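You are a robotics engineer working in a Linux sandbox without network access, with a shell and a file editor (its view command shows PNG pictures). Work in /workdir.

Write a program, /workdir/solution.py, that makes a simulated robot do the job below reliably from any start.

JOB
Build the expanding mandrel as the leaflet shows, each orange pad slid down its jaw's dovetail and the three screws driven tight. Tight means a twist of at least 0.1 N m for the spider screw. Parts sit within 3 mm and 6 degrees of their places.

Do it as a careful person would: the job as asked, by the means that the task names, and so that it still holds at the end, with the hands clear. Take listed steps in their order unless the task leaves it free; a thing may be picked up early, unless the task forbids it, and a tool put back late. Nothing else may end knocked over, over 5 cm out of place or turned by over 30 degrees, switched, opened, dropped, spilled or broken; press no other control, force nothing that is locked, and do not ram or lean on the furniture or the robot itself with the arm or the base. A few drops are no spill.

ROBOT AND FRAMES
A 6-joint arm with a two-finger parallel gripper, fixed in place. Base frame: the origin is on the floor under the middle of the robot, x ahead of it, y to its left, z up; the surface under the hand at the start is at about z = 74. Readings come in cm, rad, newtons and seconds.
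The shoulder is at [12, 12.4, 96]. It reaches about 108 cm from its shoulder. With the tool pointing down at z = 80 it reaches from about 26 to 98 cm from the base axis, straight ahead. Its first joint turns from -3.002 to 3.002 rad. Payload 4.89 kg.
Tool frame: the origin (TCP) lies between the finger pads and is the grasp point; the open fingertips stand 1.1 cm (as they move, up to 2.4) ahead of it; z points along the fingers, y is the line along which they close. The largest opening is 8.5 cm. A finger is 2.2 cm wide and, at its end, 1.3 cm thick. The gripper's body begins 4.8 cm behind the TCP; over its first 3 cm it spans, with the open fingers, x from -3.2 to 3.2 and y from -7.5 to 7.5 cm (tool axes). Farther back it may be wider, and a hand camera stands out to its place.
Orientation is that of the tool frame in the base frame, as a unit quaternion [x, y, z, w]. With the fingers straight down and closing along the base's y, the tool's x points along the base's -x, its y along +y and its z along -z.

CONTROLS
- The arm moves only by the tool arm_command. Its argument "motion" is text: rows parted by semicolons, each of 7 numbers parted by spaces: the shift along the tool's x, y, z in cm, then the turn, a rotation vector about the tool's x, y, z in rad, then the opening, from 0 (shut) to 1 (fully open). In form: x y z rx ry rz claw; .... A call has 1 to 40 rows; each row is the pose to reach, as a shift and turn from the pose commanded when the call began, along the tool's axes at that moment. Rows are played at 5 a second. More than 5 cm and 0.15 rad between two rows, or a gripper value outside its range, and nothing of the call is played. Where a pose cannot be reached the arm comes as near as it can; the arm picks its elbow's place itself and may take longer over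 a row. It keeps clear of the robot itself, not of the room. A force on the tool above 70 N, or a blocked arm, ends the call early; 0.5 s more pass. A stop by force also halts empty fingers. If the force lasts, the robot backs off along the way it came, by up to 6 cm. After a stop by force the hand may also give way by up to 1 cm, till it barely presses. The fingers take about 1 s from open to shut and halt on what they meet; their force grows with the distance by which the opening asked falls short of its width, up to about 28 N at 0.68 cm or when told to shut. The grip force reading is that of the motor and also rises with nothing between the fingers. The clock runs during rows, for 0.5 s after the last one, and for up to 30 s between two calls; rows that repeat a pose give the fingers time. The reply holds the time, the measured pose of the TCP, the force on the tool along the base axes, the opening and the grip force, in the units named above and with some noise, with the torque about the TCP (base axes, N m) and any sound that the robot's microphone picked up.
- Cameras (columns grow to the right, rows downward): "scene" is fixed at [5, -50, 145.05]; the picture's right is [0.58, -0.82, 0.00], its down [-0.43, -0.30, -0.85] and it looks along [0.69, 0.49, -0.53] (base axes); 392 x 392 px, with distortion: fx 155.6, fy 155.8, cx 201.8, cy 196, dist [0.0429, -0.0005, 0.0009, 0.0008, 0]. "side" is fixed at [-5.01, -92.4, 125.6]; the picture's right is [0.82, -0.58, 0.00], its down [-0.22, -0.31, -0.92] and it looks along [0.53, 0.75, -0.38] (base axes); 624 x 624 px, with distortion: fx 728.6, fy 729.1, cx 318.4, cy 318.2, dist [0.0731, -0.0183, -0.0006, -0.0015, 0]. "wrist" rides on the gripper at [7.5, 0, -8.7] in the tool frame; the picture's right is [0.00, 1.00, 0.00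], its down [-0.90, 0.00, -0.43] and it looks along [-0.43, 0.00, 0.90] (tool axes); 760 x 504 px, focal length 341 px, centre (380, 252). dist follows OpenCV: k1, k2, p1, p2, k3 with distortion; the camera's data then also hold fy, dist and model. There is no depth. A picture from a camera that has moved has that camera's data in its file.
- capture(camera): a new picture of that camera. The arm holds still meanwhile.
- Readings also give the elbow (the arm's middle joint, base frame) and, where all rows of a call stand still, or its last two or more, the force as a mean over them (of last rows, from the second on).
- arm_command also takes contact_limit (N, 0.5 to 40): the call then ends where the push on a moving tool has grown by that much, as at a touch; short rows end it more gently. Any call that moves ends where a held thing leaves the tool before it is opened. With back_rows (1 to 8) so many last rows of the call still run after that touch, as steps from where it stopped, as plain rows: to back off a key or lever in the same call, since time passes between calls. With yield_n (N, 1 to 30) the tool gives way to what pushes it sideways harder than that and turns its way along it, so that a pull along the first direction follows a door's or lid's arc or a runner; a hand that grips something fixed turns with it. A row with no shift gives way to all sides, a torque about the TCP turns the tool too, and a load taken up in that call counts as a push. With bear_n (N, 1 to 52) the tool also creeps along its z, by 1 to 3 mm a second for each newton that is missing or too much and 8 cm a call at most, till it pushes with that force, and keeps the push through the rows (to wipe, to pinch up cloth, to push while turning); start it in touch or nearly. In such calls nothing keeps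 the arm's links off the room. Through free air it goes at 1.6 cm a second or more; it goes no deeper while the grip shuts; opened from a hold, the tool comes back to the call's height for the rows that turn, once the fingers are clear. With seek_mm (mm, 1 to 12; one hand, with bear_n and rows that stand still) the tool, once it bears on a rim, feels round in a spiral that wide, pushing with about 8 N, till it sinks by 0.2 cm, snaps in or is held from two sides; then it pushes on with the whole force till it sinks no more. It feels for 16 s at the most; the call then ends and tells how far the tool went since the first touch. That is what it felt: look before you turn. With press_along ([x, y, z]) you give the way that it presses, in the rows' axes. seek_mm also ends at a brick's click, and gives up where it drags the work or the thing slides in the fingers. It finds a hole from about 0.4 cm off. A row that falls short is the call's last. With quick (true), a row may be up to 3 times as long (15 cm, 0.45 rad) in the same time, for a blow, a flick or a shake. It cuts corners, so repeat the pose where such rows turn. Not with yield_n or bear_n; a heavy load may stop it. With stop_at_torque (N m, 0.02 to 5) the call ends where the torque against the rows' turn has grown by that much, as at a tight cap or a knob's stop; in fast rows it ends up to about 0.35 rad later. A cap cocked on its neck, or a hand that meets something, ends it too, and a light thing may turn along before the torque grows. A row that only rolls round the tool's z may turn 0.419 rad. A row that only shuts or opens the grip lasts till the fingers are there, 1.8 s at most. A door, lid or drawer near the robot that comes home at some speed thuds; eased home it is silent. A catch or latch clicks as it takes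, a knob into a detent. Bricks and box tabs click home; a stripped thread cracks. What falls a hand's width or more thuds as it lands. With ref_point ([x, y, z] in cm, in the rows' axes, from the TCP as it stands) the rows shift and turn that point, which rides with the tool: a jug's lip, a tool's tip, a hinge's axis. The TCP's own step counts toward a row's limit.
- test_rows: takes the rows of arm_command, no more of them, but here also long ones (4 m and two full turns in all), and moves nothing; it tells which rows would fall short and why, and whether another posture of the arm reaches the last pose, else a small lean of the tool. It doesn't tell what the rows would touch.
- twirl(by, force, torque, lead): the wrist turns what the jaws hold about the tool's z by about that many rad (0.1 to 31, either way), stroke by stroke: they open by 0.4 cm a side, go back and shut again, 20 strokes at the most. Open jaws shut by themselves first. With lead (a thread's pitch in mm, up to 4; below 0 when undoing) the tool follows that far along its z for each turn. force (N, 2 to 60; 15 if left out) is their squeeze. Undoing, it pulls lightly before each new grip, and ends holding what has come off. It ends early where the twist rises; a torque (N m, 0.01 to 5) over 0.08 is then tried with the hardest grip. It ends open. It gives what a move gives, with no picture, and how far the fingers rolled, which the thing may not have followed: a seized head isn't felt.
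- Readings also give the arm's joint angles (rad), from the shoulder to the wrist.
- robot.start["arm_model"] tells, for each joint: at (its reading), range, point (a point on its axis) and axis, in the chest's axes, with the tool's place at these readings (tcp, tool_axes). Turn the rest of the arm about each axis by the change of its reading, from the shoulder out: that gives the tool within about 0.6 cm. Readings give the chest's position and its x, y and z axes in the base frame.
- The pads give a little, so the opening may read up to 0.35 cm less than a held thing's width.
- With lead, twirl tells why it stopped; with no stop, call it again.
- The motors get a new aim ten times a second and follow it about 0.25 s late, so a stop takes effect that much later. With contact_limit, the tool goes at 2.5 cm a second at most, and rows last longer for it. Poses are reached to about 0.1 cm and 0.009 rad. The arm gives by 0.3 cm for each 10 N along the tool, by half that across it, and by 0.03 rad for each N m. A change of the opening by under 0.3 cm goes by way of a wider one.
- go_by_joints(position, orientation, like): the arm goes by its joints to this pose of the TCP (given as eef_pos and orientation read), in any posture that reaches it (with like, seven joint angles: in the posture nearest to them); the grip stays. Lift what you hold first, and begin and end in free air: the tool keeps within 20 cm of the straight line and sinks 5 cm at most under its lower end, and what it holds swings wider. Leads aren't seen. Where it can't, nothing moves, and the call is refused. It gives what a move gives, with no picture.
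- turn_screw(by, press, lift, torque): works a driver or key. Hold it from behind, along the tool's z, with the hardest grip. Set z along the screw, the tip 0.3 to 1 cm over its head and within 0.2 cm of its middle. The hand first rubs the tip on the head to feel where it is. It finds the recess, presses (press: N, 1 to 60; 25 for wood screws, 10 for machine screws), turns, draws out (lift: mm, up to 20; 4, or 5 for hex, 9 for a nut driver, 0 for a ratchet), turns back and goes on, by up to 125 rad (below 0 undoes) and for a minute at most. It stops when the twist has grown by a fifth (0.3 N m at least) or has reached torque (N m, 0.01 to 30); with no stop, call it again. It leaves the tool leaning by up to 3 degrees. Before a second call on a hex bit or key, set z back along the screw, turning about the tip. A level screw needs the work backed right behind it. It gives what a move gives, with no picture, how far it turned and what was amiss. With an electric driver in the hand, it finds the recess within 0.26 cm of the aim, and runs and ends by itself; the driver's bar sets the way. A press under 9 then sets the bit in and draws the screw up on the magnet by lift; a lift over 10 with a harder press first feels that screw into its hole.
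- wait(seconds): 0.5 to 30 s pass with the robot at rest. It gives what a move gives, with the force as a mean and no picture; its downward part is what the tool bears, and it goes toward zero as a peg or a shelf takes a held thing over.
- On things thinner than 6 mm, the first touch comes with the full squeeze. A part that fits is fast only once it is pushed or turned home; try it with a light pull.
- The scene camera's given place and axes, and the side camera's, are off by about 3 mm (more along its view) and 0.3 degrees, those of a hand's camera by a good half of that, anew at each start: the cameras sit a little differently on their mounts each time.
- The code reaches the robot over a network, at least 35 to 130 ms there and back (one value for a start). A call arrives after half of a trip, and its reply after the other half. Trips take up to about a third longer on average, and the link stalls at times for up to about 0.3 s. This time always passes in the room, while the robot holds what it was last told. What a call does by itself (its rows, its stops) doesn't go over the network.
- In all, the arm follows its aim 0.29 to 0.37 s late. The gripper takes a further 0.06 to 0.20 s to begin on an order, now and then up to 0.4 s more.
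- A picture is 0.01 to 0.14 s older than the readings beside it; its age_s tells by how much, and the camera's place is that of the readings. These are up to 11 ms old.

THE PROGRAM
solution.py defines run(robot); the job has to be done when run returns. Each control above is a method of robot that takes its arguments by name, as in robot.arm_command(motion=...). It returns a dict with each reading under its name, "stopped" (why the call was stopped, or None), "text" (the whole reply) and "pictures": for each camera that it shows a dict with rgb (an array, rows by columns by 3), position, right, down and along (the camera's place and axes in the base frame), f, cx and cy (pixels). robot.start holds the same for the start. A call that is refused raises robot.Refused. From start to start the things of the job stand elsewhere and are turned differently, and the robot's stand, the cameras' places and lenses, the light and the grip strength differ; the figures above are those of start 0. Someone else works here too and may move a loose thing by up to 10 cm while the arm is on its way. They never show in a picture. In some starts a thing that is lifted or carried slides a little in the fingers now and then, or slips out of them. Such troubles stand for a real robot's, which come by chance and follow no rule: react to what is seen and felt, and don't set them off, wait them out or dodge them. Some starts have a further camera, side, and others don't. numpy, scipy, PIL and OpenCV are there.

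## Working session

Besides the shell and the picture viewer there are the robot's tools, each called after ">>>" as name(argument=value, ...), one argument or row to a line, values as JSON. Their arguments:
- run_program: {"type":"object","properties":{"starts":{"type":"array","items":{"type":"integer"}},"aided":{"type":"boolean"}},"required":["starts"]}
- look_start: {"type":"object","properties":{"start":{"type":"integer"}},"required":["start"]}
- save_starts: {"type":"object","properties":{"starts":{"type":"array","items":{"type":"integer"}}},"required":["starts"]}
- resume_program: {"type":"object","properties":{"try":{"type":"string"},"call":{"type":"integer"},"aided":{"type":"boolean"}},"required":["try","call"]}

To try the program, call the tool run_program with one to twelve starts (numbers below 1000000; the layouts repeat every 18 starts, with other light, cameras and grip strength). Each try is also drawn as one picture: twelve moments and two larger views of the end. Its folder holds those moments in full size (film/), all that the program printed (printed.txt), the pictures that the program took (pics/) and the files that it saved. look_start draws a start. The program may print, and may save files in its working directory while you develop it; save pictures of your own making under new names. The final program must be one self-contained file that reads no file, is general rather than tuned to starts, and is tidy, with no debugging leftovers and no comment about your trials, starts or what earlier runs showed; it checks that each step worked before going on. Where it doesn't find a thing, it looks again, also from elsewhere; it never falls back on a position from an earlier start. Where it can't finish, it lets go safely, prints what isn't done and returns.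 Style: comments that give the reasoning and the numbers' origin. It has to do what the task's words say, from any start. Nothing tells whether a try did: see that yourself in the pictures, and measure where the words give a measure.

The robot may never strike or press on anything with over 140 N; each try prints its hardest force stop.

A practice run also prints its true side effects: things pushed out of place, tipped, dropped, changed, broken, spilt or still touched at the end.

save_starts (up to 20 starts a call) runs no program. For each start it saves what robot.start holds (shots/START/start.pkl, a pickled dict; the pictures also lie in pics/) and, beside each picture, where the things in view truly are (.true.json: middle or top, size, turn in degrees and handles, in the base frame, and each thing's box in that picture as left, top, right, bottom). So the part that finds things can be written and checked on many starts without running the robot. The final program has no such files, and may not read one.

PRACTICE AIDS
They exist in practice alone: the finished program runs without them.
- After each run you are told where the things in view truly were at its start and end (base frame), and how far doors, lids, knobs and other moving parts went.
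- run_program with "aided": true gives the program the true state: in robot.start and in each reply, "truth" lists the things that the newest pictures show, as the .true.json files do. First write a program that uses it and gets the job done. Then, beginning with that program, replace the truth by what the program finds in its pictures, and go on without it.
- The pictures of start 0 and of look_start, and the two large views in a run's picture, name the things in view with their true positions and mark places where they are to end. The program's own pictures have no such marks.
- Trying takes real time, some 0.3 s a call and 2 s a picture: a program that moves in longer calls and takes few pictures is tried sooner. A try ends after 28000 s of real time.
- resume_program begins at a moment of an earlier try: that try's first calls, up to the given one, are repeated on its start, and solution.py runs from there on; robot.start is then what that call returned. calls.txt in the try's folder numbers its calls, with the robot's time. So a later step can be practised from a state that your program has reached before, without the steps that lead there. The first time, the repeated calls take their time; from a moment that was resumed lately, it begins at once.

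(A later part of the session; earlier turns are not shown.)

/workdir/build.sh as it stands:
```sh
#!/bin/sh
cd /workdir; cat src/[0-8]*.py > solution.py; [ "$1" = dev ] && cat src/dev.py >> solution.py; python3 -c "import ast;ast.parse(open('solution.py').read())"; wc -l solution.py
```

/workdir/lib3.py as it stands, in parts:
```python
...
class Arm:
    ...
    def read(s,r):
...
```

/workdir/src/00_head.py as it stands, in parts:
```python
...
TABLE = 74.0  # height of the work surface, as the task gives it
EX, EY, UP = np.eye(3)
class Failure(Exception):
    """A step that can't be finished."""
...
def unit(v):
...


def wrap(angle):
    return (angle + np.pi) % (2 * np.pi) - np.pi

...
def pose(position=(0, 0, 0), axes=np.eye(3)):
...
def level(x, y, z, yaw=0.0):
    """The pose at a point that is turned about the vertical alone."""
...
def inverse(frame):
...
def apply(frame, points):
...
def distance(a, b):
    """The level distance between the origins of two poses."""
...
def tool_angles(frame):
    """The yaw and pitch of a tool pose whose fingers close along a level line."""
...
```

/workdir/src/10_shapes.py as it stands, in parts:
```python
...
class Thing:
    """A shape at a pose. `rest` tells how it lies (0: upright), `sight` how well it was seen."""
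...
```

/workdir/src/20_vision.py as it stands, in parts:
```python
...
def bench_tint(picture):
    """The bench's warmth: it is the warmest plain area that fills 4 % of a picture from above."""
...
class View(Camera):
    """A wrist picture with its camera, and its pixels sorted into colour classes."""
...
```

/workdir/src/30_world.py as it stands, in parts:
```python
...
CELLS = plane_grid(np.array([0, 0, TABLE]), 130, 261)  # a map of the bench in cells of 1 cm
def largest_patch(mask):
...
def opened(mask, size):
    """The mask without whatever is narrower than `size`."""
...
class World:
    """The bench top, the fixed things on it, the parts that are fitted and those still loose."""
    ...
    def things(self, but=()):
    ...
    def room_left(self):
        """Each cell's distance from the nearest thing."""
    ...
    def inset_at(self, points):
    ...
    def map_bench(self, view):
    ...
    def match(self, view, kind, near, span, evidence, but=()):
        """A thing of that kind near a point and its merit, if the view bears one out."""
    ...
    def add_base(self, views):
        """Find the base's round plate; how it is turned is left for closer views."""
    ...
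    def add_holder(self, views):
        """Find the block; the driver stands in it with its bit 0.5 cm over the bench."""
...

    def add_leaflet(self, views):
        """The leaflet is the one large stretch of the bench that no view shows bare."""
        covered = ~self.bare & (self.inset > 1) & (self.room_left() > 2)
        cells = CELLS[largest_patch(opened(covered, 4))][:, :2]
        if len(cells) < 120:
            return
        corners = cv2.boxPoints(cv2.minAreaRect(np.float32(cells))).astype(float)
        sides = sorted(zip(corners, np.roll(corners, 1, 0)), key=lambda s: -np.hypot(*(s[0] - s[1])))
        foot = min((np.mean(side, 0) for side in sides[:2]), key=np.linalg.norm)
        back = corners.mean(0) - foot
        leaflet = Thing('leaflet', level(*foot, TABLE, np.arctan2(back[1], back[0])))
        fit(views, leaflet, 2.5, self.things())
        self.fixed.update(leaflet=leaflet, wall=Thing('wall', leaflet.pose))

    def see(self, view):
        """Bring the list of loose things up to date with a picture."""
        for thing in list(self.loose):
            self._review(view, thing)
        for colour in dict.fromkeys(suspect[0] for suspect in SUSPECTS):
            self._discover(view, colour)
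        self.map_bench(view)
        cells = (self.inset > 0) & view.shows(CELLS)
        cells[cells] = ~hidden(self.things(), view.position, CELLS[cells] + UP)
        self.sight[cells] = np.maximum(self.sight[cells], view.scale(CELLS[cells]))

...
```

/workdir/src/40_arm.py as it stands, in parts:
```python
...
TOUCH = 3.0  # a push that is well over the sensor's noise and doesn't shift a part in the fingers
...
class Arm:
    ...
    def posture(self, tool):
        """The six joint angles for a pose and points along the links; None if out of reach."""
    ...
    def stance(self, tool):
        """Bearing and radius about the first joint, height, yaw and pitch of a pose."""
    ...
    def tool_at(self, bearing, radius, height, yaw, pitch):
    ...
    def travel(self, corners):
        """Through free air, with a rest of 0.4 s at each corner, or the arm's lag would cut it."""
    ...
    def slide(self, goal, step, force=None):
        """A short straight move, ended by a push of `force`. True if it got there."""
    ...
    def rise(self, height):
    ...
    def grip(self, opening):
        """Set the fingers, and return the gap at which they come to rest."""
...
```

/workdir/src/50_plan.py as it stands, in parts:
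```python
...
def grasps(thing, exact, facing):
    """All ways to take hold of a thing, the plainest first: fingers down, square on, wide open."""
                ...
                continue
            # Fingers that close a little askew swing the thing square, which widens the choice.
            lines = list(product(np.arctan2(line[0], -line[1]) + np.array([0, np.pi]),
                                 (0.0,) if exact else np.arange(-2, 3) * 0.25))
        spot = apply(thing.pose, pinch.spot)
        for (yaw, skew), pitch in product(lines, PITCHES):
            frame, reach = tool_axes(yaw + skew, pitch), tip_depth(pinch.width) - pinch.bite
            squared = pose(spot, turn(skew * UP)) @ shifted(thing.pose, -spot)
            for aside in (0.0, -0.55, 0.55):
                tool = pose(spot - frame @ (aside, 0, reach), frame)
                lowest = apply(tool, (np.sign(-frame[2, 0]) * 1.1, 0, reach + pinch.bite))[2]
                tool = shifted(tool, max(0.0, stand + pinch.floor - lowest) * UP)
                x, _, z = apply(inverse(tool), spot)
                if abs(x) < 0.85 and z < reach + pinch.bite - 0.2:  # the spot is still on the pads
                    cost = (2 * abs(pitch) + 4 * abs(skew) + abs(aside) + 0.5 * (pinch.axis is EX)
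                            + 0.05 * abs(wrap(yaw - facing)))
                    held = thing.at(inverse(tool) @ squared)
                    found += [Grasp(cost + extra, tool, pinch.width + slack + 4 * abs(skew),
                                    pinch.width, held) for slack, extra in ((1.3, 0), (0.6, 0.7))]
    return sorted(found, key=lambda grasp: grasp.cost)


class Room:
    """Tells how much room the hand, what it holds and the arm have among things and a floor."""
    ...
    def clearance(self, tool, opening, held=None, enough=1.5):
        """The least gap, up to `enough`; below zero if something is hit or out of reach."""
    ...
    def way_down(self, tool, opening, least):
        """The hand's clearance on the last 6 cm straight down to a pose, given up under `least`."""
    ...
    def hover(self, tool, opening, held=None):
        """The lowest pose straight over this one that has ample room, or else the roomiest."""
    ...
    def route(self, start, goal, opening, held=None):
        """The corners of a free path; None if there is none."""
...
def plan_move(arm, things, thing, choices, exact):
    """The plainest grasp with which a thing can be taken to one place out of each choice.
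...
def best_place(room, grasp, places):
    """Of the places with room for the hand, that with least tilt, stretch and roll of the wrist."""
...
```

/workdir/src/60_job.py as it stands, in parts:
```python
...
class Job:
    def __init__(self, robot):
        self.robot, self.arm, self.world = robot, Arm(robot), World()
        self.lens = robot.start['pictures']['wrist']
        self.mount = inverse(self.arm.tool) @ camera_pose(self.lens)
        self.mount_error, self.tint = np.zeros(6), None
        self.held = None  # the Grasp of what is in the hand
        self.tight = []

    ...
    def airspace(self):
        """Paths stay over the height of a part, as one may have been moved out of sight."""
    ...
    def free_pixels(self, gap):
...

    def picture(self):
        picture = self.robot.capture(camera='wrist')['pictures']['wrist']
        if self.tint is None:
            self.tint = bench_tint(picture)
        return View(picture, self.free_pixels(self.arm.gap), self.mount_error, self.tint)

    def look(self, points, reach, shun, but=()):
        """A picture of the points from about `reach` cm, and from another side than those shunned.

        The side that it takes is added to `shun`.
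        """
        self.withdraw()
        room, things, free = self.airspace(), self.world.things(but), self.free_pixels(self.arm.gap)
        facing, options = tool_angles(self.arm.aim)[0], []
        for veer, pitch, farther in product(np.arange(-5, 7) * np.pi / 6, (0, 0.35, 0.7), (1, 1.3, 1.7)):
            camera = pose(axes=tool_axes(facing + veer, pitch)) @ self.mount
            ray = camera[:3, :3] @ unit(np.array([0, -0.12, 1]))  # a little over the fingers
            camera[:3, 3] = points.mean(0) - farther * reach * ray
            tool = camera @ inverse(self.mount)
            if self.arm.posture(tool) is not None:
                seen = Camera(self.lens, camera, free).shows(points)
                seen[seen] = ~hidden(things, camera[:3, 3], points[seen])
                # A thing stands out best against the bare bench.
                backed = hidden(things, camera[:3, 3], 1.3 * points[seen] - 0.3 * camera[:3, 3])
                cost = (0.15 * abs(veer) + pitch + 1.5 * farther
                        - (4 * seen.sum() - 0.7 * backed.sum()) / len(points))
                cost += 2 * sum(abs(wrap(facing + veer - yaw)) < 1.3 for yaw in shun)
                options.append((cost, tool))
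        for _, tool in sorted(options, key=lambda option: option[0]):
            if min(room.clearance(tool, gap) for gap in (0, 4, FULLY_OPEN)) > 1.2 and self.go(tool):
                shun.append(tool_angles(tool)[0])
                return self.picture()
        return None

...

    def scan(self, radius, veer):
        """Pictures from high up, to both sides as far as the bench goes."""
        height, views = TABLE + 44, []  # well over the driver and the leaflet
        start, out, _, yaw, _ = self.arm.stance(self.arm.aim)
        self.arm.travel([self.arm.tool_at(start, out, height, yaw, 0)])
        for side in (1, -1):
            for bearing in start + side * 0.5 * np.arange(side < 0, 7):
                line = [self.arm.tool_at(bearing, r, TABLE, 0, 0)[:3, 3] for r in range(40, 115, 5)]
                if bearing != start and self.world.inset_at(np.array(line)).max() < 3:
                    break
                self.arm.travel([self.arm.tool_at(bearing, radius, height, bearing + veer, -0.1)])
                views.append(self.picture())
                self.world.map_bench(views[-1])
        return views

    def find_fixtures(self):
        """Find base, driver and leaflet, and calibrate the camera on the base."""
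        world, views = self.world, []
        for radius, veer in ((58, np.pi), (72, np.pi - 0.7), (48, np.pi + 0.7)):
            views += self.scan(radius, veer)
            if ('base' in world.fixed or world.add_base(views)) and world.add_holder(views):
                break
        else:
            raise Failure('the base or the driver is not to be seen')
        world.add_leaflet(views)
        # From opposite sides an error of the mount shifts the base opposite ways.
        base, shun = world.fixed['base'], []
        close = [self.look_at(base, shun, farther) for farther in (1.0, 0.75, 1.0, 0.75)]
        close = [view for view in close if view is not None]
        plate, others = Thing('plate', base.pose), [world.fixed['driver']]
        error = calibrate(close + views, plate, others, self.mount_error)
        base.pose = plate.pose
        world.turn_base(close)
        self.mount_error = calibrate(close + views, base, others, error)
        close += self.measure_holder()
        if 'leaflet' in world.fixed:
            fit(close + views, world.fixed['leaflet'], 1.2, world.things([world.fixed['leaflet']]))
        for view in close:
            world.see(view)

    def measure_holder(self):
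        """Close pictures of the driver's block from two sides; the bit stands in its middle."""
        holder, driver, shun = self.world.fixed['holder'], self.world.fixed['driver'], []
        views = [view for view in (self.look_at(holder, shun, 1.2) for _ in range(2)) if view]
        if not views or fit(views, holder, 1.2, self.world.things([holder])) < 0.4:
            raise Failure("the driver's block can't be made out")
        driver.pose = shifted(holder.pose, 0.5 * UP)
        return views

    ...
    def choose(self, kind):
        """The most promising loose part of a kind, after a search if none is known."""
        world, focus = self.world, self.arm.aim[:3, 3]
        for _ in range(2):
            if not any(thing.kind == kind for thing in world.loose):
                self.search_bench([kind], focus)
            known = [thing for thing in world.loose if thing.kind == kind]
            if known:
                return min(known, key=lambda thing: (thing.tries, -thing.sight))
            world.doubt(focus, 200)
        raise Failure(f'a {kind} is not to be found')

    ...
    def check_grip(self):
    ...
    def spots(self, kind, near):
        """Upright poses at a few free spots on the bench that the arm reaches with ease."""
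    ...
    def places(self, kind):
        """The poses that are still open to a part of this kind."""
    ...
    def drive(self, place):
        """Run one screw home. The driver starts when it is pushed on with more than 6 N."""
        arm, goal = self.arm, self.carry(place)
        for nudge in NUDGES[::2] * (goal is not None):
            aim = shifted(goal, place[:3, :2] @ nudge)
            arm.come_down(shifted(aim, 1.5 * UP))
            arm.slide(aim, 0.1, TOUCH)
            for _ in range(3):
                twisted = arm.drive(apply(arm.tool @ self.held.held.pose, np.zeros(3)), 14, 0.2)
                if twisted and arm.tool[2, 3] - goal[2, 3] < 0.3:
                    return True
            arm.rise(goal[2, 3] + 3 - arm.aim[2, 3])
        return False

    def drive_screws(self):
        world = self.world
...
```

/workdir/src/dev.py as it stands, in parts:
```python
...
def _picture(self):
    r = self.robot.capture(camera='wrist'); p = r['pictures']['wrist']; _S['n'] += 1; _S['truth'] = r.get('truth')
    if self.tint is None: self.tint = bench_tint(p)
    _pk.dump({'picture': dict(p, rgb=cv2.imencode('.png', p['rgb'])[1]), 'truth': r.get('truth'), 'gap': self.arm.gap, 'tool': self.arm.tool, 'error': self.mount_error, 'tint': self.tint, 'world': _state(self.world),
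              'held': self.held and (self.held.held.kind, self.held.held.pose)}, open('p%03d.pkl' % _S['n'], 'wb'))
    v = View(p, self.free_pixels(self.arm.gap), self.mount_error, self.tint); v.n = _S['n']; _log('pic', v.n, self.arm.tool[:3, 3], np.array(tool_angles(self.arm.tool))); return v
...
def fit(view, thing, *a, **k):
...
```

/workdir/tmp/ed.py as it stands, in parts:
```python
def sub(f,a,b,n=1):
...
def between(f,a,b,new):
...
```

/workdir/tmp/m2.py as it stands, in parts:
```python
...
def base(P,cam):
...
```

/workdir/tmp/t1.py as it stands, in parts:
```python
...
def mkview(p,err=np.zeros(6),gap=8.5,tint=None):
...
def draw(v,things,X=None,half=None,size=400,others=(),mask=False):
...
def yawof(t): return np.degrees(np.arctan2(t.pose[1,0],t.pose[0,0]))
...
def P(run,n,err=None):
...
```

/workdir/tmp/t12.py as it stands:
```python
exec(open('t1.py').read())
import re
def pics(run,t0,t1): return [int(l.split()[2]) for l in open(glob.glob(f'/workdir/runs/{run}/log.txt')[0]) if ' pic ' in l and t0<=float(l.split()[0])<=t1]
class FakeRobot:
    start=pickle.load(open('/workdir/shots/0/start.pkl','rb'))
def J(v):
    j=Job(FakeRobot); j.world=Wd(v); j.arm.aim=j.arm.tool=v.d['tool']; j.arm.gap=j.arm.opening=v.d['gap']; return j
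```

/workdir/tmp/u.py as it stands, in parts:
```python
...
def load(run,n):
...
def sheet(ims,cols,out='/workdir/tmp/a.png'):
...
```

View /workdir/runs/023_start1/film.png

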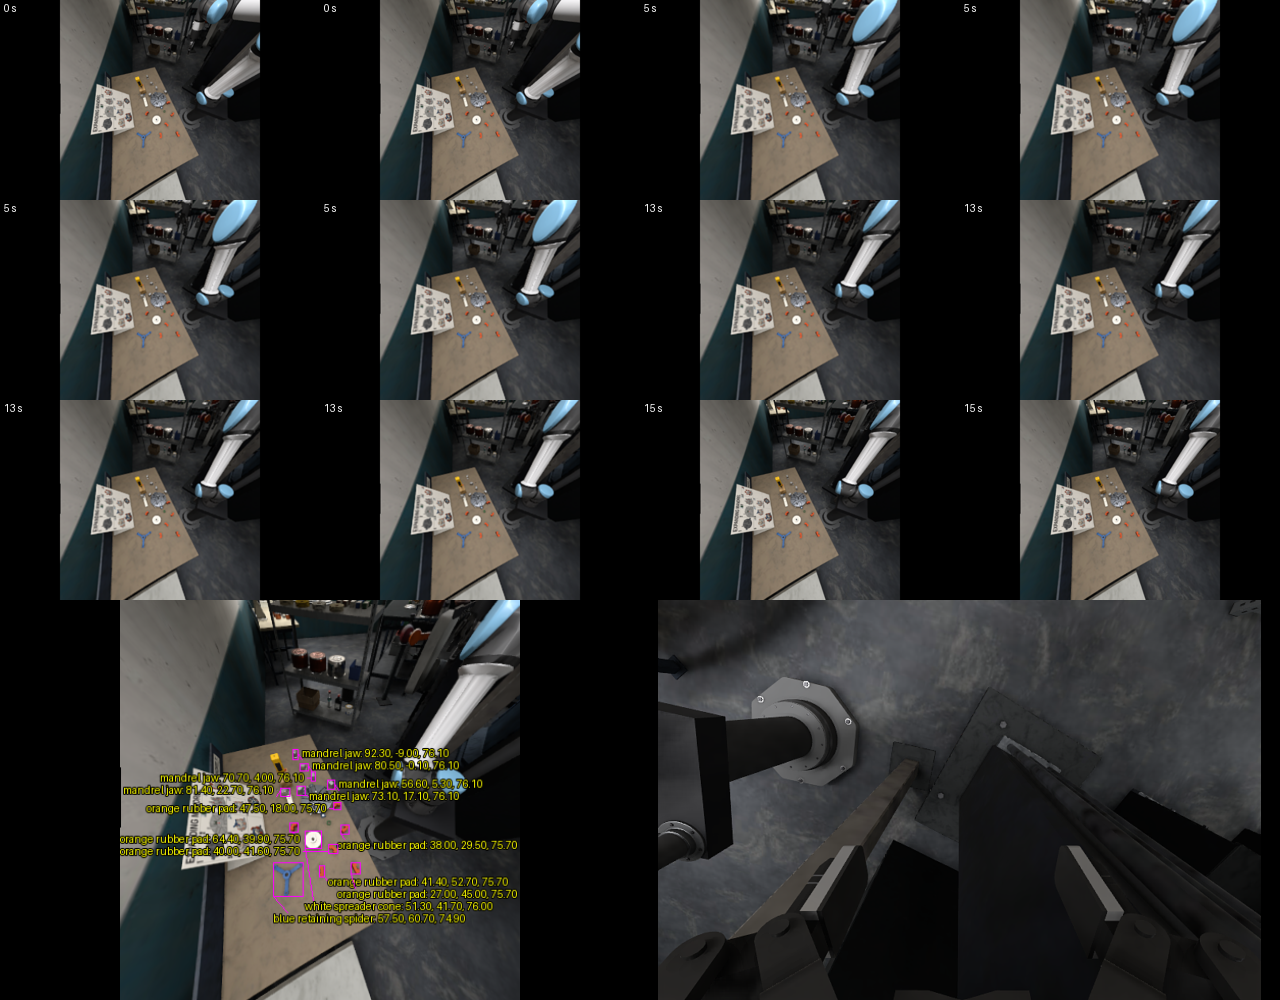

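```bash
cd /workdir/tmp; ls ../shots; cat > t18.py <<'EOF'
exec(open('t12.py').read())
ims=[]
for n in range(18):
    try: s=pickle.load(open(f'/workdir/shots/{n}/start.pkl','rb'))
    except Exception as e: print(n,'none'); continue
    T=json.load(open(glob.glob(f'/workdir/shots/{n}/pics/*scene*.true.json')[0])) if 0 else None
    x,y,_=s['eef_pos']; print(n,'tool',s['eef_pos'],'bearing %.2f r %.0f'%(np.arctan2(y,x-6),np.hypot(x-6,y)),{k:np.round(p['position']).astype(int).tolist() for k,p in s['pictures'].items() if k!='wrist'}, 'f',round(s['pictures']['scene']['f']))
    ims.append(np.hstack([cv2.resize(s['pictures']['wrist']['rgb'],(228,151),interpolation=cv2.INTER_AREA),cv2.resize(s['pictures']['scene']['rgb'],(151,151),interpolation=cv2.INTER_AREA)]))
sheet(ims,3)
print({k:v for k,v in s['pictures']['scene'].items() if k!='rgb'})
EOF
python3 t18.py
```

```text
0
1
10
11
12
13
14
15
16
17
2
3
4
5
6
7
8
9
0 tool [44.17, -3.66, 103.59] bearing -0.10 r 38 {'scene': [5, -50, 145], 'side': [-5, -92, 126]} f 156
1 tool [45.9, -28.55, 109.4] bearing -0.62 r 49 {'scene': [40, 50, 145], 'side': [-19, 74, 113]} f 124
2 tool [53.17, -7.58, 106.34] bearing -0.16 r 48 {'scene': [40, 65, 145], 'side': [-29, 36, 116]} f 136
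3 tool [54.2, 1.16, 110.36] bearing 0.02 r 48 {'scene': [40, 65, 129], 'side': [-35, 53, 115]} f 124
4 tool [43.73, 39.3, 104.09] bearing 0.81 r 54 {'scene': [5, -65, 145], 'side': [107, -56, 126]} f 162
5 tool [32.29, 39.36, 105.68] bearing 0.98 r 47 {'scene': [5, -50, 145], 'side': [-33, 70, 124]} f 182
6 tool [50.1, 2.46, 112.75] bearing 0.06 r 44 {'scene': [5, 65, 129], 'side': [-16, 56, 110]} f 179
7 tool [52.82, 18.78, 108.34] bearing 0.38 r 50 {'scene': [22, 65, 145], 'side': [-57, 60, 135]} f 141
8 tool [40.89, 43.1, 112.38] bearing 0.89 r 55 {'scene': [22, -50, 129], 'side': [79, -58, 131]} f 170
9 tool [53.81, 15.66, 107.24] bearing 0.32 r 50 {'scene': [40, -65, 129], 'side': [-15, 63, 129]} f 188
10 tool [47.84, -5.33, 104.75] bearing -0.13 r 42 {'scene': [40, -65, 145], 'side': [-4, -120, 117]} f 159
11 tool [27.04, 48.27, 111.35] bearing 1.16 r 53 {'scene': [22, -50, 145], 'side': [75, -57, 135]} f 179
12 tool [37.58, 48.69, 111.36] bearing 1.00 r 58 {'scene': [5, 50, 145], 'side': [107, -75, 127]} f 178
13 tool [3.53, 46.67, 113.15] bearing 1.62 r 47 {'scene': [5, 65, 145], 'side': [107, 30, 116]} f 124
14 tool [56.11, 25.19, 113.2] bearing 0.47 r 56 {'scene': [5, 50, 129], 'side': [-97, 18, 126]} f 124
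15 tool [37.39, 50.75, 105.81] bearing 1.02 r 60 {'scene': [22, -50, 145], 'side': [117, -44, 122]} f 189
16 tool [42.0, 36.96, 104.96] bearing 0.80 r 52 {'scene': [22, -50, 145], 'side': [112, -65, 114]} f 200
17 tool [40.43, 39.87, 106.51] bearing 0.86 r 53 {'scene': [40, -50, 145], 'side': [103, -81, 116]} f 188
{'position': array([ 40.  , -50.  , 145.05]), 'right': array([ 0.901, -0.433,  0.   ]), 'down': array([-0.309, -0.642, -0.701]), 'along': array([ 0.304,  0.632, -0.713]), 'f': 188.3, 'cx': 201.8, 'cy': 196.0, 'fy': 188.5, 'dist': array([ 0.043, -0.001,  0.001,  0.001,  0.   ]), 'model': 'radial', 'age_s': 0.095}
```

View /workdir/tmp/a.png

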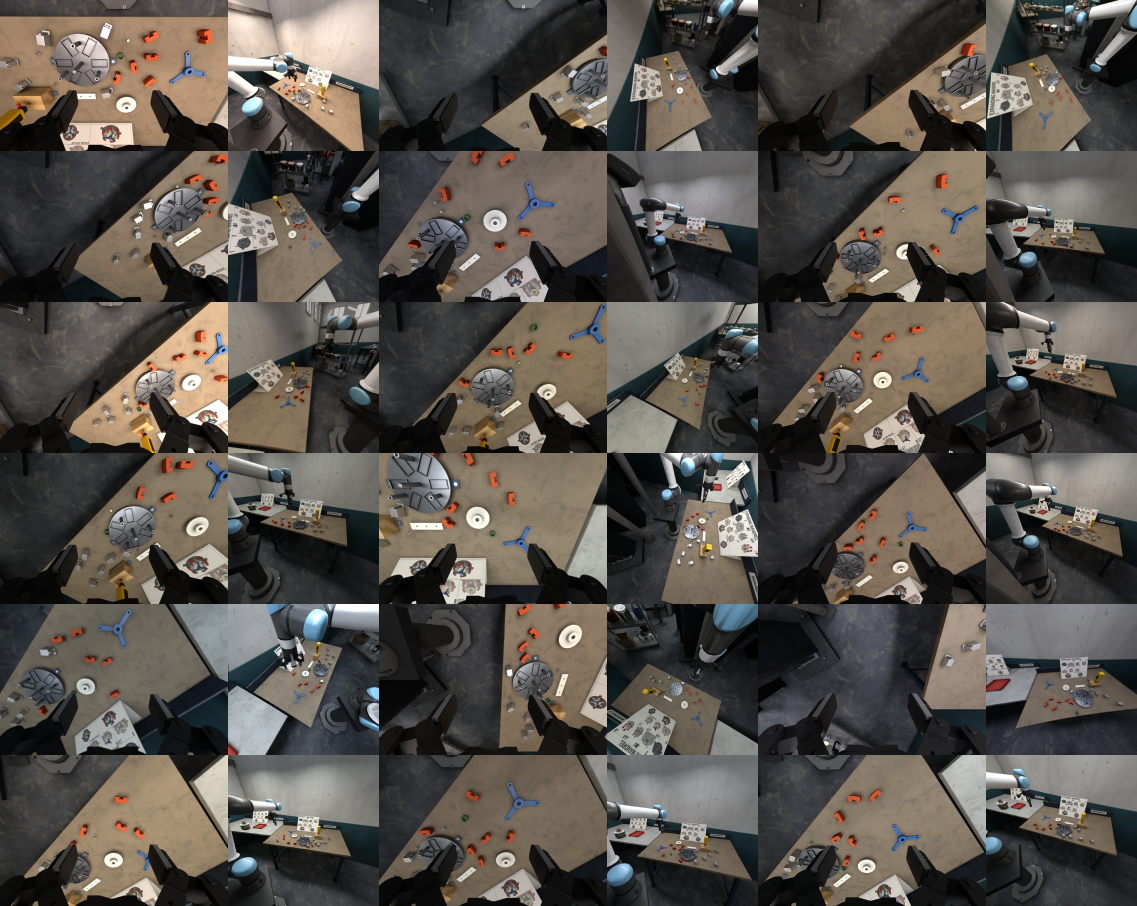

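```bash
cd /workdir/tmp; cat > t19.py <<'EOF'
exec(open('t12.py').read())
for n in range(18):
    s=pickle.load(open(f'/workdir/shots/{n}/start.pkl','rb')); p=s['pictures']['wrist']
    v=mkview(p); w=World(); w.map_bench(v); c=CELLS[w.inset>0]; m=c.mean(0)
    run=f'02{3+(n>8)}_start{n}'; ns=pics(run,0,99)
    print(n,'tint %.2f'%bench_tint(p),'cells',len(c),'bearing %.2f r %.0f'%(np.arctan2(m[1],m[0]-6),np.hypot(m[0]-6,m[1])),'| later tint %.2f'%P(run,1).d['tint'],len(ns))
ims=[]
for n in (0,4,13):
    run=f'02{3+(n>8)}_start{n}'
    for k in pics(run,0,99)[:4]: ims.append(cv2.resize(draw(P(run,k),[],mask=True),(285,189),interpolation=cv2.INTER_AREA))
sheet(ims,4)
EOF
python3 t19.py
```

```text
0 tint 0.42 cells 2429 bearing 0.27 r 53 | later tint 0.43 9
1 tint 0.24 cells 504 bearing 0.17 r 57 | later tint -0.06 3
2 tint 0.38 cells 490 bearing 0.39 r 68 | later tint 0.37 5
3 tint 0.33 cells 1097 bearing 0.09 r 73 | later tint 0.32 2
4 tint 0.19 cells 3786 bearing 0.70 r 65 | later tint 0.20 7
5 tint 0.31 cells 2604 bearing 1.00 r 75 | later tint 0.31 3
6 tint 0.43 cells 2616 bearing 0.45 r 70 | later tint 0.42 2
7 tint 0.36 cells 2379 bearing 0.66 r 72 | later tint 0.37 3
8 tint 0.37 cells 3814 bearing 0.89 r 76 | later tint 0.37 4
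9 tint 0.32 cells 2614 bearing 0.52 r 69 | later tint 0.32 4
10 tint 0.27 cells 3897 bearing -0.19 r 55 | later tint 0.27 10
11 tint 0.32 cells 2700 bearing 1.06 r 83 | later tint 0.33 6
12 tint 0.16 cells 4887 bearing 0.67 r 61 | later tint 0.16 7
13 tint 0.33 cells 1908 bearing 1.52 r 78 | later tint 0.34 5
14 tint 0.20 cells 1321 bearing 0.84 r 93 | later tint -0.12 6
15 tint 0.35 cells 2890 bearing 0.93 r 78 | later tint 0.35 2
16 tint 0.28 cells 2933 bearing 0.83 r 68 | later tint 0.29 5
17 tint 0.25 cells 3061 bearing 0.78 r 68 | later tint 0.26 6
```

```bash
cd /workdir/tmp; cat ed.py; cat > e1.py <<'EOF'
from ed import *
between('30_world.py', "    def add_leaflet(self, views):", "    def see(self, view):", '''    def add_leaflet(self, views):
        """The leaflet covers the one large stretch that no view shows bare; a side is its foot."""
        covered = ~self.bare & (self.inset > 1) & (self.room_left() > 2)
        cells = np.float32(CELLS[largest_patch(opened(covered, 4))][:, :2])
        if len(cells) < 120:
            return False
        corners = cv2.approxPolyDP(cv2.convexHull(cells), 2.5, True)[:, 0].astype(float)
        found = [(0.0, None)]
        for a, b in zip(corners, np.roll(corners, 1, 0)):
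            along, length = unit(b - a), np.linalg.norm(b - a)
            back = along[::-1] * (-1, 1)
            back *= np.sign(back @ (corners.mean(0) - a))
            # Other things may hide one end of the foot, or lengthen it; the foot faces the robot.
            for foot in (a + 21 * along, b - 21 * along) * bool(length > 20 and back @ a > 0):
                leaflet = Thing('leaflet', level(*foot, TABLE, np.arctan2(back[1], back[0])))
                support = [fit(views, leaflet, reach, self.things()) for reach in (3.0, 1.5)][-1]
                found.append((support, leaflet))
        support, leaflet = max(found, key=lambda match: match[0])
        if support > 0.35:
            self.fixed.update(leaflet=leaflet, wall=Thing('wall', leaflet.pose))
        return support > 0.35

''')
between('60_job.py', "    def scan(self, radius, veer):", "        # From opposite sides an error", '''    def scan(self, veer):
        """Pictures from high over the bench's middle, out to its left end and back to its right.

        The camera looks ahead, so the arm goes only where it has seen the bench go on.
        """
        arm, world, views = self.arm, self.world, []
        height, radii = TABLE + 44, np.arange(30, 121, 5.0)  # well over the driver and the leaflet
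        bearing = arm.stance(pose(CELLS[world.inset > 0].mean(0)))[0]
        arm.rise(height - arm.aim[2, 3])
        for side in (1, -1):
            for bearing in bearing + side * 0.45 * np.arange(7):
                line = np.array([arm.tool_at(bearing, r, TABLE, 0, 0)[:3, 3] for r in radii])
                bench = radii[world.inset_at(line) > 0]
                if views and (len(bench) < 5 or bench.min() > 80):
                    bearing -= side * 0.45
                    break
                radius = np.clip(np.median(np.r_[bench, 60]), 48, 74)
                arm.travel([arm.tool_at(bearing, radius, height, bearing - side * veer, -0.1)])
                views.append(self.picture())
                world.map_bench(views[-1])
        return views

    def find_fixtures(self):
        """Find base, driver and leaflet, and calibrate the camera on the base."""
        world, views = self.world, []
        world.map_bench(self.view(self.lens))
        finders = {'base': world.add_base, 'driver': world.add_holder, 'leaflet': world.add_leaflet}
        for veer in (1.7, 2.5, 1.0):
            views += self.scan(veer)
            if all(name in world.fixed or find(views) for name, find in finders.items()):
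                break
        else:
            raise Failure(f'the {next(n for n in finders if n not in world.fixed)} is not to be seen')
''')
sub('60_job.py', """        close += self.measure_holder()
        if 'leaflet' in world.fixed:
            fit(close + views, world.fixed['leaflet'], 1.2, world.things([world.fixed['leaflet']]))
        for view in close:
""", """        for view in close + self.measure_holder():
""")
between('60_job.py', "    def picture(self):", "    def look(self, points", '''    def view(self, picture):
        return View(picture, self.free_pixels(self.arm.gap), self.mount_error, self.tint)

    def picture(self):
        return self.view(self.robot.capture(camera='wrist')['pictures']['wrist'])

''')
sub('60_job.py', "self.mount_error, self.tint = np.zeros(6), None", "self.mount_error, self.tint = np.zeros(6), bench_tint(self.lens)")
sub('dev.py', "    if self.tint is None: self.tint = bench_tint(p)\n", "")
EOF
python3 e1.py; cat > t20.py <<'EOF'
exec(open('t12.py').read())
for n in map(int,sys.argv[1:]):
    run=f'02{3+(n>8)}_start{n}'; V=[P(run,k) for k in pics(run,0,99)]; w=World()
    for v in V: w.map_bench(v)
    a=time.time(); r=w.add_base(V) and w.add_holder(V); b=time.time(); r2=r and w.add_leaflet(V)
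    s=''
    if r2:
        l=w.fixed['leaflet']; s=(inverse(l.pose)@w.fixed['base'].pose)[:2,3],(inverse(l.pose)@w.fixed['holder'].pose)[:2,3],round(yawof(l),1),fit(V,l,1,w.things([l])).round(2)
    print(n,len(V),r,r2,s,'%.0fs %.0fs'%(b-a,time.time()-b))
EOF
python3 t20.py 0 2 3 4 5 6 7 8 9 10 11 12 13 15 16 17
```

```text
def sub(f,a,b,n=1):
    f='/workdir/src/'+f; s=open(f).read(); assert s.count(a)>=1,(f,a); open(f,'w').write(s.replace(a,b) if n==0 else s.replace(a,b,n))
def between(f,a,b,new):
    f='/workdir/src/'+f; s=open(f).read(); i=s.index(a); j=s.index(b,i) if b else len(s); open(f,'w').write(s[:i]+new+s[j:])
0 9 True True (array([-33.652,   0.053]), array([-18.565, -21.076]), np.float64(0.2), np.float64(0.66)) 1s 1s
2 5 True False  1s 0s
3 2 False False  0s 0s
4 7 True True (array([-33.646,   3.096]), array([-19.126, -18.353]), np.float64(47.0), np.float64(0.51)) 1s 1s
5 3 False False  0s 0s
6 2 False False  0s 0s
7 3 False False  1s 0s
8 4 True True (array([-33.646,   0.014]), array([-18.628, -21.055]), np.float64(45.0), np.float64(0.59)) 1s 0s
9 4 True True (array([-33.391,  -0.528]), array([-18.018, -21.368]), np.float64(44.3), np.float64(0.68)) 1s 0s
10 10 True True (array([-33.035,   0.137]), array([-18.113, -21.021]), np.float64(0.2), np.float64(0.62)) 1s 1s
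11 6 True True (array([-34.042,   0.511]), array([-18.708, -20.315]), np.float64(45.1), np.float64(0.77)) 1s 1s
12 7 True True (array([-33.359,   0.195]), array([-18.477, -20.946]), np.float64(45.4), np.float64(0.56)) 1s 1s
13 5 True True (array([-33.14 ,   1.312]), array([-18.167, -19.794]), np.float64(90.2), np.float64(0.91)) 1s 0s
15 2 False False  0s 0s
16 5 True True (array([-33.878,  -0.4  ]), array([-18.354, -20.877]), np.float64(43.8), np.float64(0.62)) 1s 1s
17 6 True True (array([-33.155,  -1.614]), array([-17.602, -22.048]), np.float64(42.9), np.float64(0.9)) 1s 1s
```

```bash
cd /workdir/tmp; cat > t21.py <<'EOF'
exec(open('t12.py').read())
import collections
run='022_start1'; v=P(run,pics(run,1100,1155)[-1]); j=J(v); w=j.world; t=min([x for x in w.loose if x.kind=='screw'],key=lambda x:np.linalg.norm(x.pose[:2,3]-(59.4,29.5)))
b=w.fixed['base']; print((inverse(b.pose)@t.pose)[:3,3], np.linalg.norm((inverse(b.pose)@t.pose)[:2,3]))
R=Room(j.arm,w.things([t])); out=[]
for g in grasps(t,True,0):
    if j.arm.posture(g.tool) is None: continue
    c=R.clearance(g.tool,g.opening)
    if c>0: out.append((c,R.way_down(g.tool,g.opening,-1),g.cost,*tool_angles(g.tool),g.opening,(inverse(g.tool)@t.pose)[0,3],best_place(R,g,j.places('screw')) is not None))
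out.sort(key=lambda o:-o[1]); print(len(out)); print(np.array(out)[:12]); out.sort(key=lambda o:-o[0]); print(np.array(out)[:6])
EOF
python3 t21.py
```

```text
[-6.857 -8.248  0.   ] 10.725997150509752
27
[[ 0.164  0.072  2.729 -1.571 -1.05   2.38  -0.912  0.   ]
 [ 0.15   0.056  3.429 -1.571 -1.05   1.68  -0.912  0.   ]
 [ 0.042  0.042  3.415 -1.309 -1.05   1.68  -0.912  0.   ]
 [ 0.041  0.041  2.715 -1.309 -1.05   2.38  -0.912  0.   ]
 [ 0.123  0.031  2.429 -1.571 -0.9    2.38  -0.703  0.   ]
 [ 0.11   0.016  3.129 -1.571 -0.9    1.68  -0.703  0.   ]
 [ 0.002  0.002  3.115 -1.309 -0.9    1.68  -0.703  0.   ]
 [ 0.002  0.002  1.715 -1.309 -0.2    1.68   0.232  1.   ]
 [ 0.002  0.002  1.742  1.833  0.2    1.68  -0.232  1.   ]
 [ 0.096  0.001  1.229  1.571  0.3    2.38  -0.077  1.   ]
 [ 0.096  0.001  1.229 -1.571 -0.3    2.38   0.077  1.   ]
 [ 0.095 -0.001  2.129  1.571  0.75   2.38   0.541  0.   ]]
[[ 0.164  0.072  2.729 -1.571 -1.05   2.38  -0.912  0.   ]
 [ 0.15   0.056  3.429 -1.571 -1.05   1.68  -0.912  0.   ]
 [ 0.123  0.031  2.429 -1.571 -0.9    2.38  -0.703  0.   ]
 [ 0.11   0.016  3.129 -1.571 -0.9    1.68  -0.703  0.   ]
 [ 0.096  0.001  1.229  1.571  0.3    2.38  -0.077  1.   ]
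 [ 0.096  0.001  1.229 -1.571 -0.3    2.38   0.077  1.   ]]
```

```bash
cd /workdir; for r in runs/02[012]_*; do n=$(grep -c '< take.*= True' $r/log.txt); [ $n -gt 0 ] && echo "$r takes $n:" $(awk '/< take.*= True/{k++; t=$1; kind=$4} /left the tool/{print "[lift " k " " kind " +" $1-t "s]"}' $r/log.txt | sed 's/Plan(//'); done; grep -h "left the tool" runs/022_*/log.txt | head -3 | cut -c1-260
```

```text
runs/020_start0 takes 22: [lift 4 jaw +7s] [lift 8 jaw +3s] [lift 12 jaw +5s] [lift 13 jaw +2s]
runs/021_start0 takes 20:
runs/021_start1 takes 18:
runs/021_start12 takes 22: [lift 11 pad +3s] [lift 18 screw +3s]
runs/021_start9 takes 22:
runs/022_start1 takes 20:
runs/022_start10 takes 13: [lift 4 jaw +3s]
runs/022_start14 takes 7:
runs/022_start2 takes 20:
runs/022_start4 takes 21:
  465    stop [ 65.66 -54.26  84.14] goal [ 65.75 -54.37  86.1 ] [-0.3, 0.7, 0.4] gap 0.0 stopped in row 8: the held thing left the tool; the commanded pose is now the measured one 
```

```bash
cd /workdir; for r in runs/02[012]_*; do grep -h -B3 -A3 "left the tool" $r/log.txt | grep -E 'left the tool|< take|see .*\+<' | sed -E 's/ +/ /g; s/; the commanded.*//' | cut -c1-170; done; grep -h -i "left the tool\|slip" runs/012_*/printed.txt | head
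```

```text
 821 < take Plan(jaw cost0.0 open3.7 pitch0.0) = True
 828 stop [ 49.84 -20.26 92.06] goal [46.12 -9.71 92. ] [-0.3, 1.3, 0.6] gap 0.0 stopped in row 9: the held thing left the tool
 1176 < take Plan(jaw cost0.0 open3.7 pitch0.0) = True
 1179 stop [ 77.18 -33.4 85.17] goal [ 77.22 -33.35 85.35] [0.1, 0.0, 0.2] gap 0.0 stopped in row 9: the held thing left the tool
 1529 < take Plan(jaw cost0.0 open3.7 pitch0.0) = True
 1534 stop [ 77.05 -34.55 98. ] goal [ 77.15 -34.5 98. ] [-0.1, 1.0, -0.2] gap 0.02 stopped in row 4: the held thing left the tool
 1568 < take Plan(jaw cost0.0 open3.7 pitch0.0) = True
 1570 stop [ 75.97 -21.11 85.37] goal [ 76.03 -21.14 85.35] [-0.1, 0.2, -0.6] gap 0.0 stopped in row 9: the held thing left the tool
 673 < take Plan(pad cost0.1 open5.5 pitch0.0) = True
 676 stop [33.11 26.22 83.8 ] goal [33.05 26.29 83.82] [-0.3, 0.2, -0.1] gap 0.0 stopped in row 9: the held thing left the tool
 1006 < take Plan(screw cost0.0 open2.4 pitch0.0) = True
 1009 stop [55.74 0.14 81.81] goal [55.67 0.06 83.68] [-0.4, -0.2, 0.4] gap 0.0 stopped in row 8: the held thing left the tool
 462 < take Plan(jaw cost0.1 open3.7 pitch0.0) = True
 465 stop [ 65.66 -54.26 84.14] goal [ 65.75 -54.37 86.1 ] [-0.3, 0.7, 0.4] gap 0.0 stopped in row 8: the held thing left the tool
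```

```bash
cd /workdir; awk '/> drive/{f=1} f' runs/022_start4/log.txt | sed -E 's/ +/ /g; s/; the commanded.*//' | cut -c1-200 | head -24; grep -n "truly\|moving\|went" runs/022_start4/printed.txt | head
```

```text
 1140 > drive [55.48 13.8 83.1 ]
 1146 pic 122 [ 55.64 13.95 105.7 ] [-2.35 -0. ]
 1146 inhand driver vs guess [-0.07 0. 0.03] -0.2deg sup 0.76
 1146 < has_slid = False
 1154 stop [ 55.54 13.85 103.12] goal [ 55.52 13.84 102.52] [0.3, 0.4, -3.0] gap 4.21 stopped in row 13: the 
 1160 drove [ 55.58 13.92 102.51] [0.4, 0.3, -2.2] [0.03, -0.1, 0.05] stopped in row 24: the torque grew by the amount asked
 1160 < drive = True
 1160 > drive [67.19 16.95 83.1 ]
 1163 pic 123 [ 67.29 16.91 105.51] [-2.36 -0. ]
 1163 inhand driver vs guess [-0.15 0. -0.17] -0.7deg sup 0.51
 1163 < has_slid = False
 1172 stop [ 67.22 16.9 103.1 ] goal [ 67.23 16.99 102.52] [0.7, 0.9, -2.3] gap 4.21 stopped in row 14: the 
 1177 drove [ 67.25 16.87 102.49] [0.1, 0.3, -0.1] [0.01, -0.06, 0.18] stopped in row 25: the torque grew by the amount asked
 1177 < drive = True
 1177 > drive [58.61 25.52 83.1 ]
 1181 pic 124 [ 58.89 25.62 105.49] [-2.37 -0. ]
 1181 inhand driver vs guess [-0.03 -0. -0.17] -0.4deg sup 0.50
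 1181 < has_slid = False
 1192 stop [ 58.64 25.44 103.18] goal [ 58.65 25.56 102.52] [1.4, -0.8, -3.9] gap 4.21 stopped in row 12: the 
 1198 drove [ 58.73 25.54 102.44] [0.3, -1.4, -0.1] [0.01, -0.09, 0.16] stopped in row 26: the torque grew by the amount asked
 1198 < drive = True
 1202 pic 125 [ 85.83 14.31 102.08] [-2.36 0. ]
 1202 inhand driver vs guess [0.15 0. 0.11] 0.6deg sup 0.69
 1202 < has_slid = False
```

```bash
cd /workdir/tmp; cat > e2.py <<'EOF'
from ed import *
sub('50_plan.py', "for aside in (0.0, -0.55, 0.55):", "for aside in (0.0, -0.5, 0.5, -0.78, 0.78):")
sub('50_plan.py', "cost = (2 * abs(pitch) + 4 * abs(skew) + abs(aside) + 0.5 * (pinch.axis is EX)\n                            + 0.05 * abs(wrap(yaw - facing)))",
    "cost = (2 * abs(pitch) + 4 * abs(skew) + 2.2 * aside ** 2\n                            + 0.5 * (pinch.axis is EX) + 0.05 * abs(wrap(yaw - facing)))")
sub('60_job.py', "return min(known, key=lambda thing: (thing.tries, -thing.sight))",
    "return min(known, key=lambda t: (t.tries, distance(t.pose, base.pose)))")
sub('60_job.py', '''        """The most promising loose part of a kind, after a search if none is known."""
        world, focus = self.world, self.arm.aim[:3, 3]''', '''        """The next loose part of a kind, after a search if none is known.

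        Those nearest the base go first, since the growing mandrel leaves them ever less room.
        """
        world, focus, base = self.world, self.arm.aim[:3, 3], self.world.fixed['base']''')
sub('60_job.py', "        if not views or fit(views, holder, 1.2, self.world.things([holder])) < 0.4:",
 "        others = self.world.things([holder])\n        if not views or [fit(views, holder, reach, others) for reach in (2.0, 0.8)][-1] < 0.4:")
between('60_job.py', "            arm.slide(aim, 0.1, TOUCH)\n            for _ in range(3):", "            arm.rise(goal[2, 3] + 3", '''            arm.slide(aim, 0.1, TOUCH)
            self.check_grip()
            # A screw runs 0.6 cm to its seat. That tells even if the driver has slid in the grip.
            home = max(goal[2, 3] + 0.3, arm.tool[2, 3] - 0.5)
            for _ in range(3):
                twisted = arm.drive(apply(arm.tool @ self.held.held.pose, np.zeros(3)), 14, 0.2)
                if twisted and arm.tool[2, 3] < home:
                    return True
''')
EOF
python3 e2.py; python3 t21.py | head -6; cat > t22.py <<'EOF'
exec(open('t12.py').read())
import collections
run='022_start14'; v=P(run,pics(run,600,800)[-1]); j=J(v); w=j.world
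w.fixed['leaflet']=Thing('leaflet',level(29.4,103.6,TABLE,np.pi/2)); w.fixed['wall']=Thing('wall',w.fixed['leaflet'].pose)
w.loose=[x for x in w.loose if x.kind!='jaw']; t=Thing('jaw',level(48.7,94,TABLE,np.radians(-98))); w.loose.append(t)
for exact in (True,False):
    a=time.time(); p=plan_move(j.arm,w.things(),t,[j.places('jaw') if exact else j.spots('jaw',t.middle)],exact)
    print(exact,'%.1fs'%(time.time()-a),p and (p.grasp.cost,np.round(tool_angles(p.grasp.tool),2),p.grasp.opening,Room(j.arm,w.things([t])).way_down(p.grasp.tool,p.grasp.opening,0)))
if p:
    j.arm.aim=j.arm.tool_at(1.2,55,105,1.2+np.pi,0); j.arm.opening=p.grasp.opening; a=time.time(); h=j.hover(p.grasp.tool); print('hover',h[:3,3],p.grasp.tool[:3,3]); r=j.airspace().route(j.arm.aim,h,p.grasp.opening); print(r and [j.arm.stance(c).round(2) for c in r],time.time()-a)
C=collections.Counter()
for g in grasps(t,False,0):
    if j.arm.posture(g.tool) is not None: C[tuple(o.kind for o in w.things() if Room(j.arm,[o]).clearance(g.tool,g.opening)<.1)[:3]]+=1
print(C)
EOF
python3 t22.py
```

```text
[-6.857 -8.248  0.   ] 10.725997150509752
76
[[ 0.227  0.227  2.504 -1.309 -0.2    1.68   0.462  1.   ]
 [ 0.227  0.227  2.53   1.833  0.2    1.68  -0.462  1.   ]
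 [ 0.316  0.213  2.017  1.571  0.3    2.38  -0.307  1.   ]
 [ 0.316  0.213  2.017 -1.571 -0.3    2.38   0.307  1.   ]
True 0.3s None
False 1.9s None
Counter({('holder', 'driver'): 345, ('base', 'holder', 'driver'): 302, ('holder', 'driver', 'jaw'): 36, ('driver',): 15})
```

```bash
cd /workdir
./build.sh dev
```

```text
1834 solution.py
```

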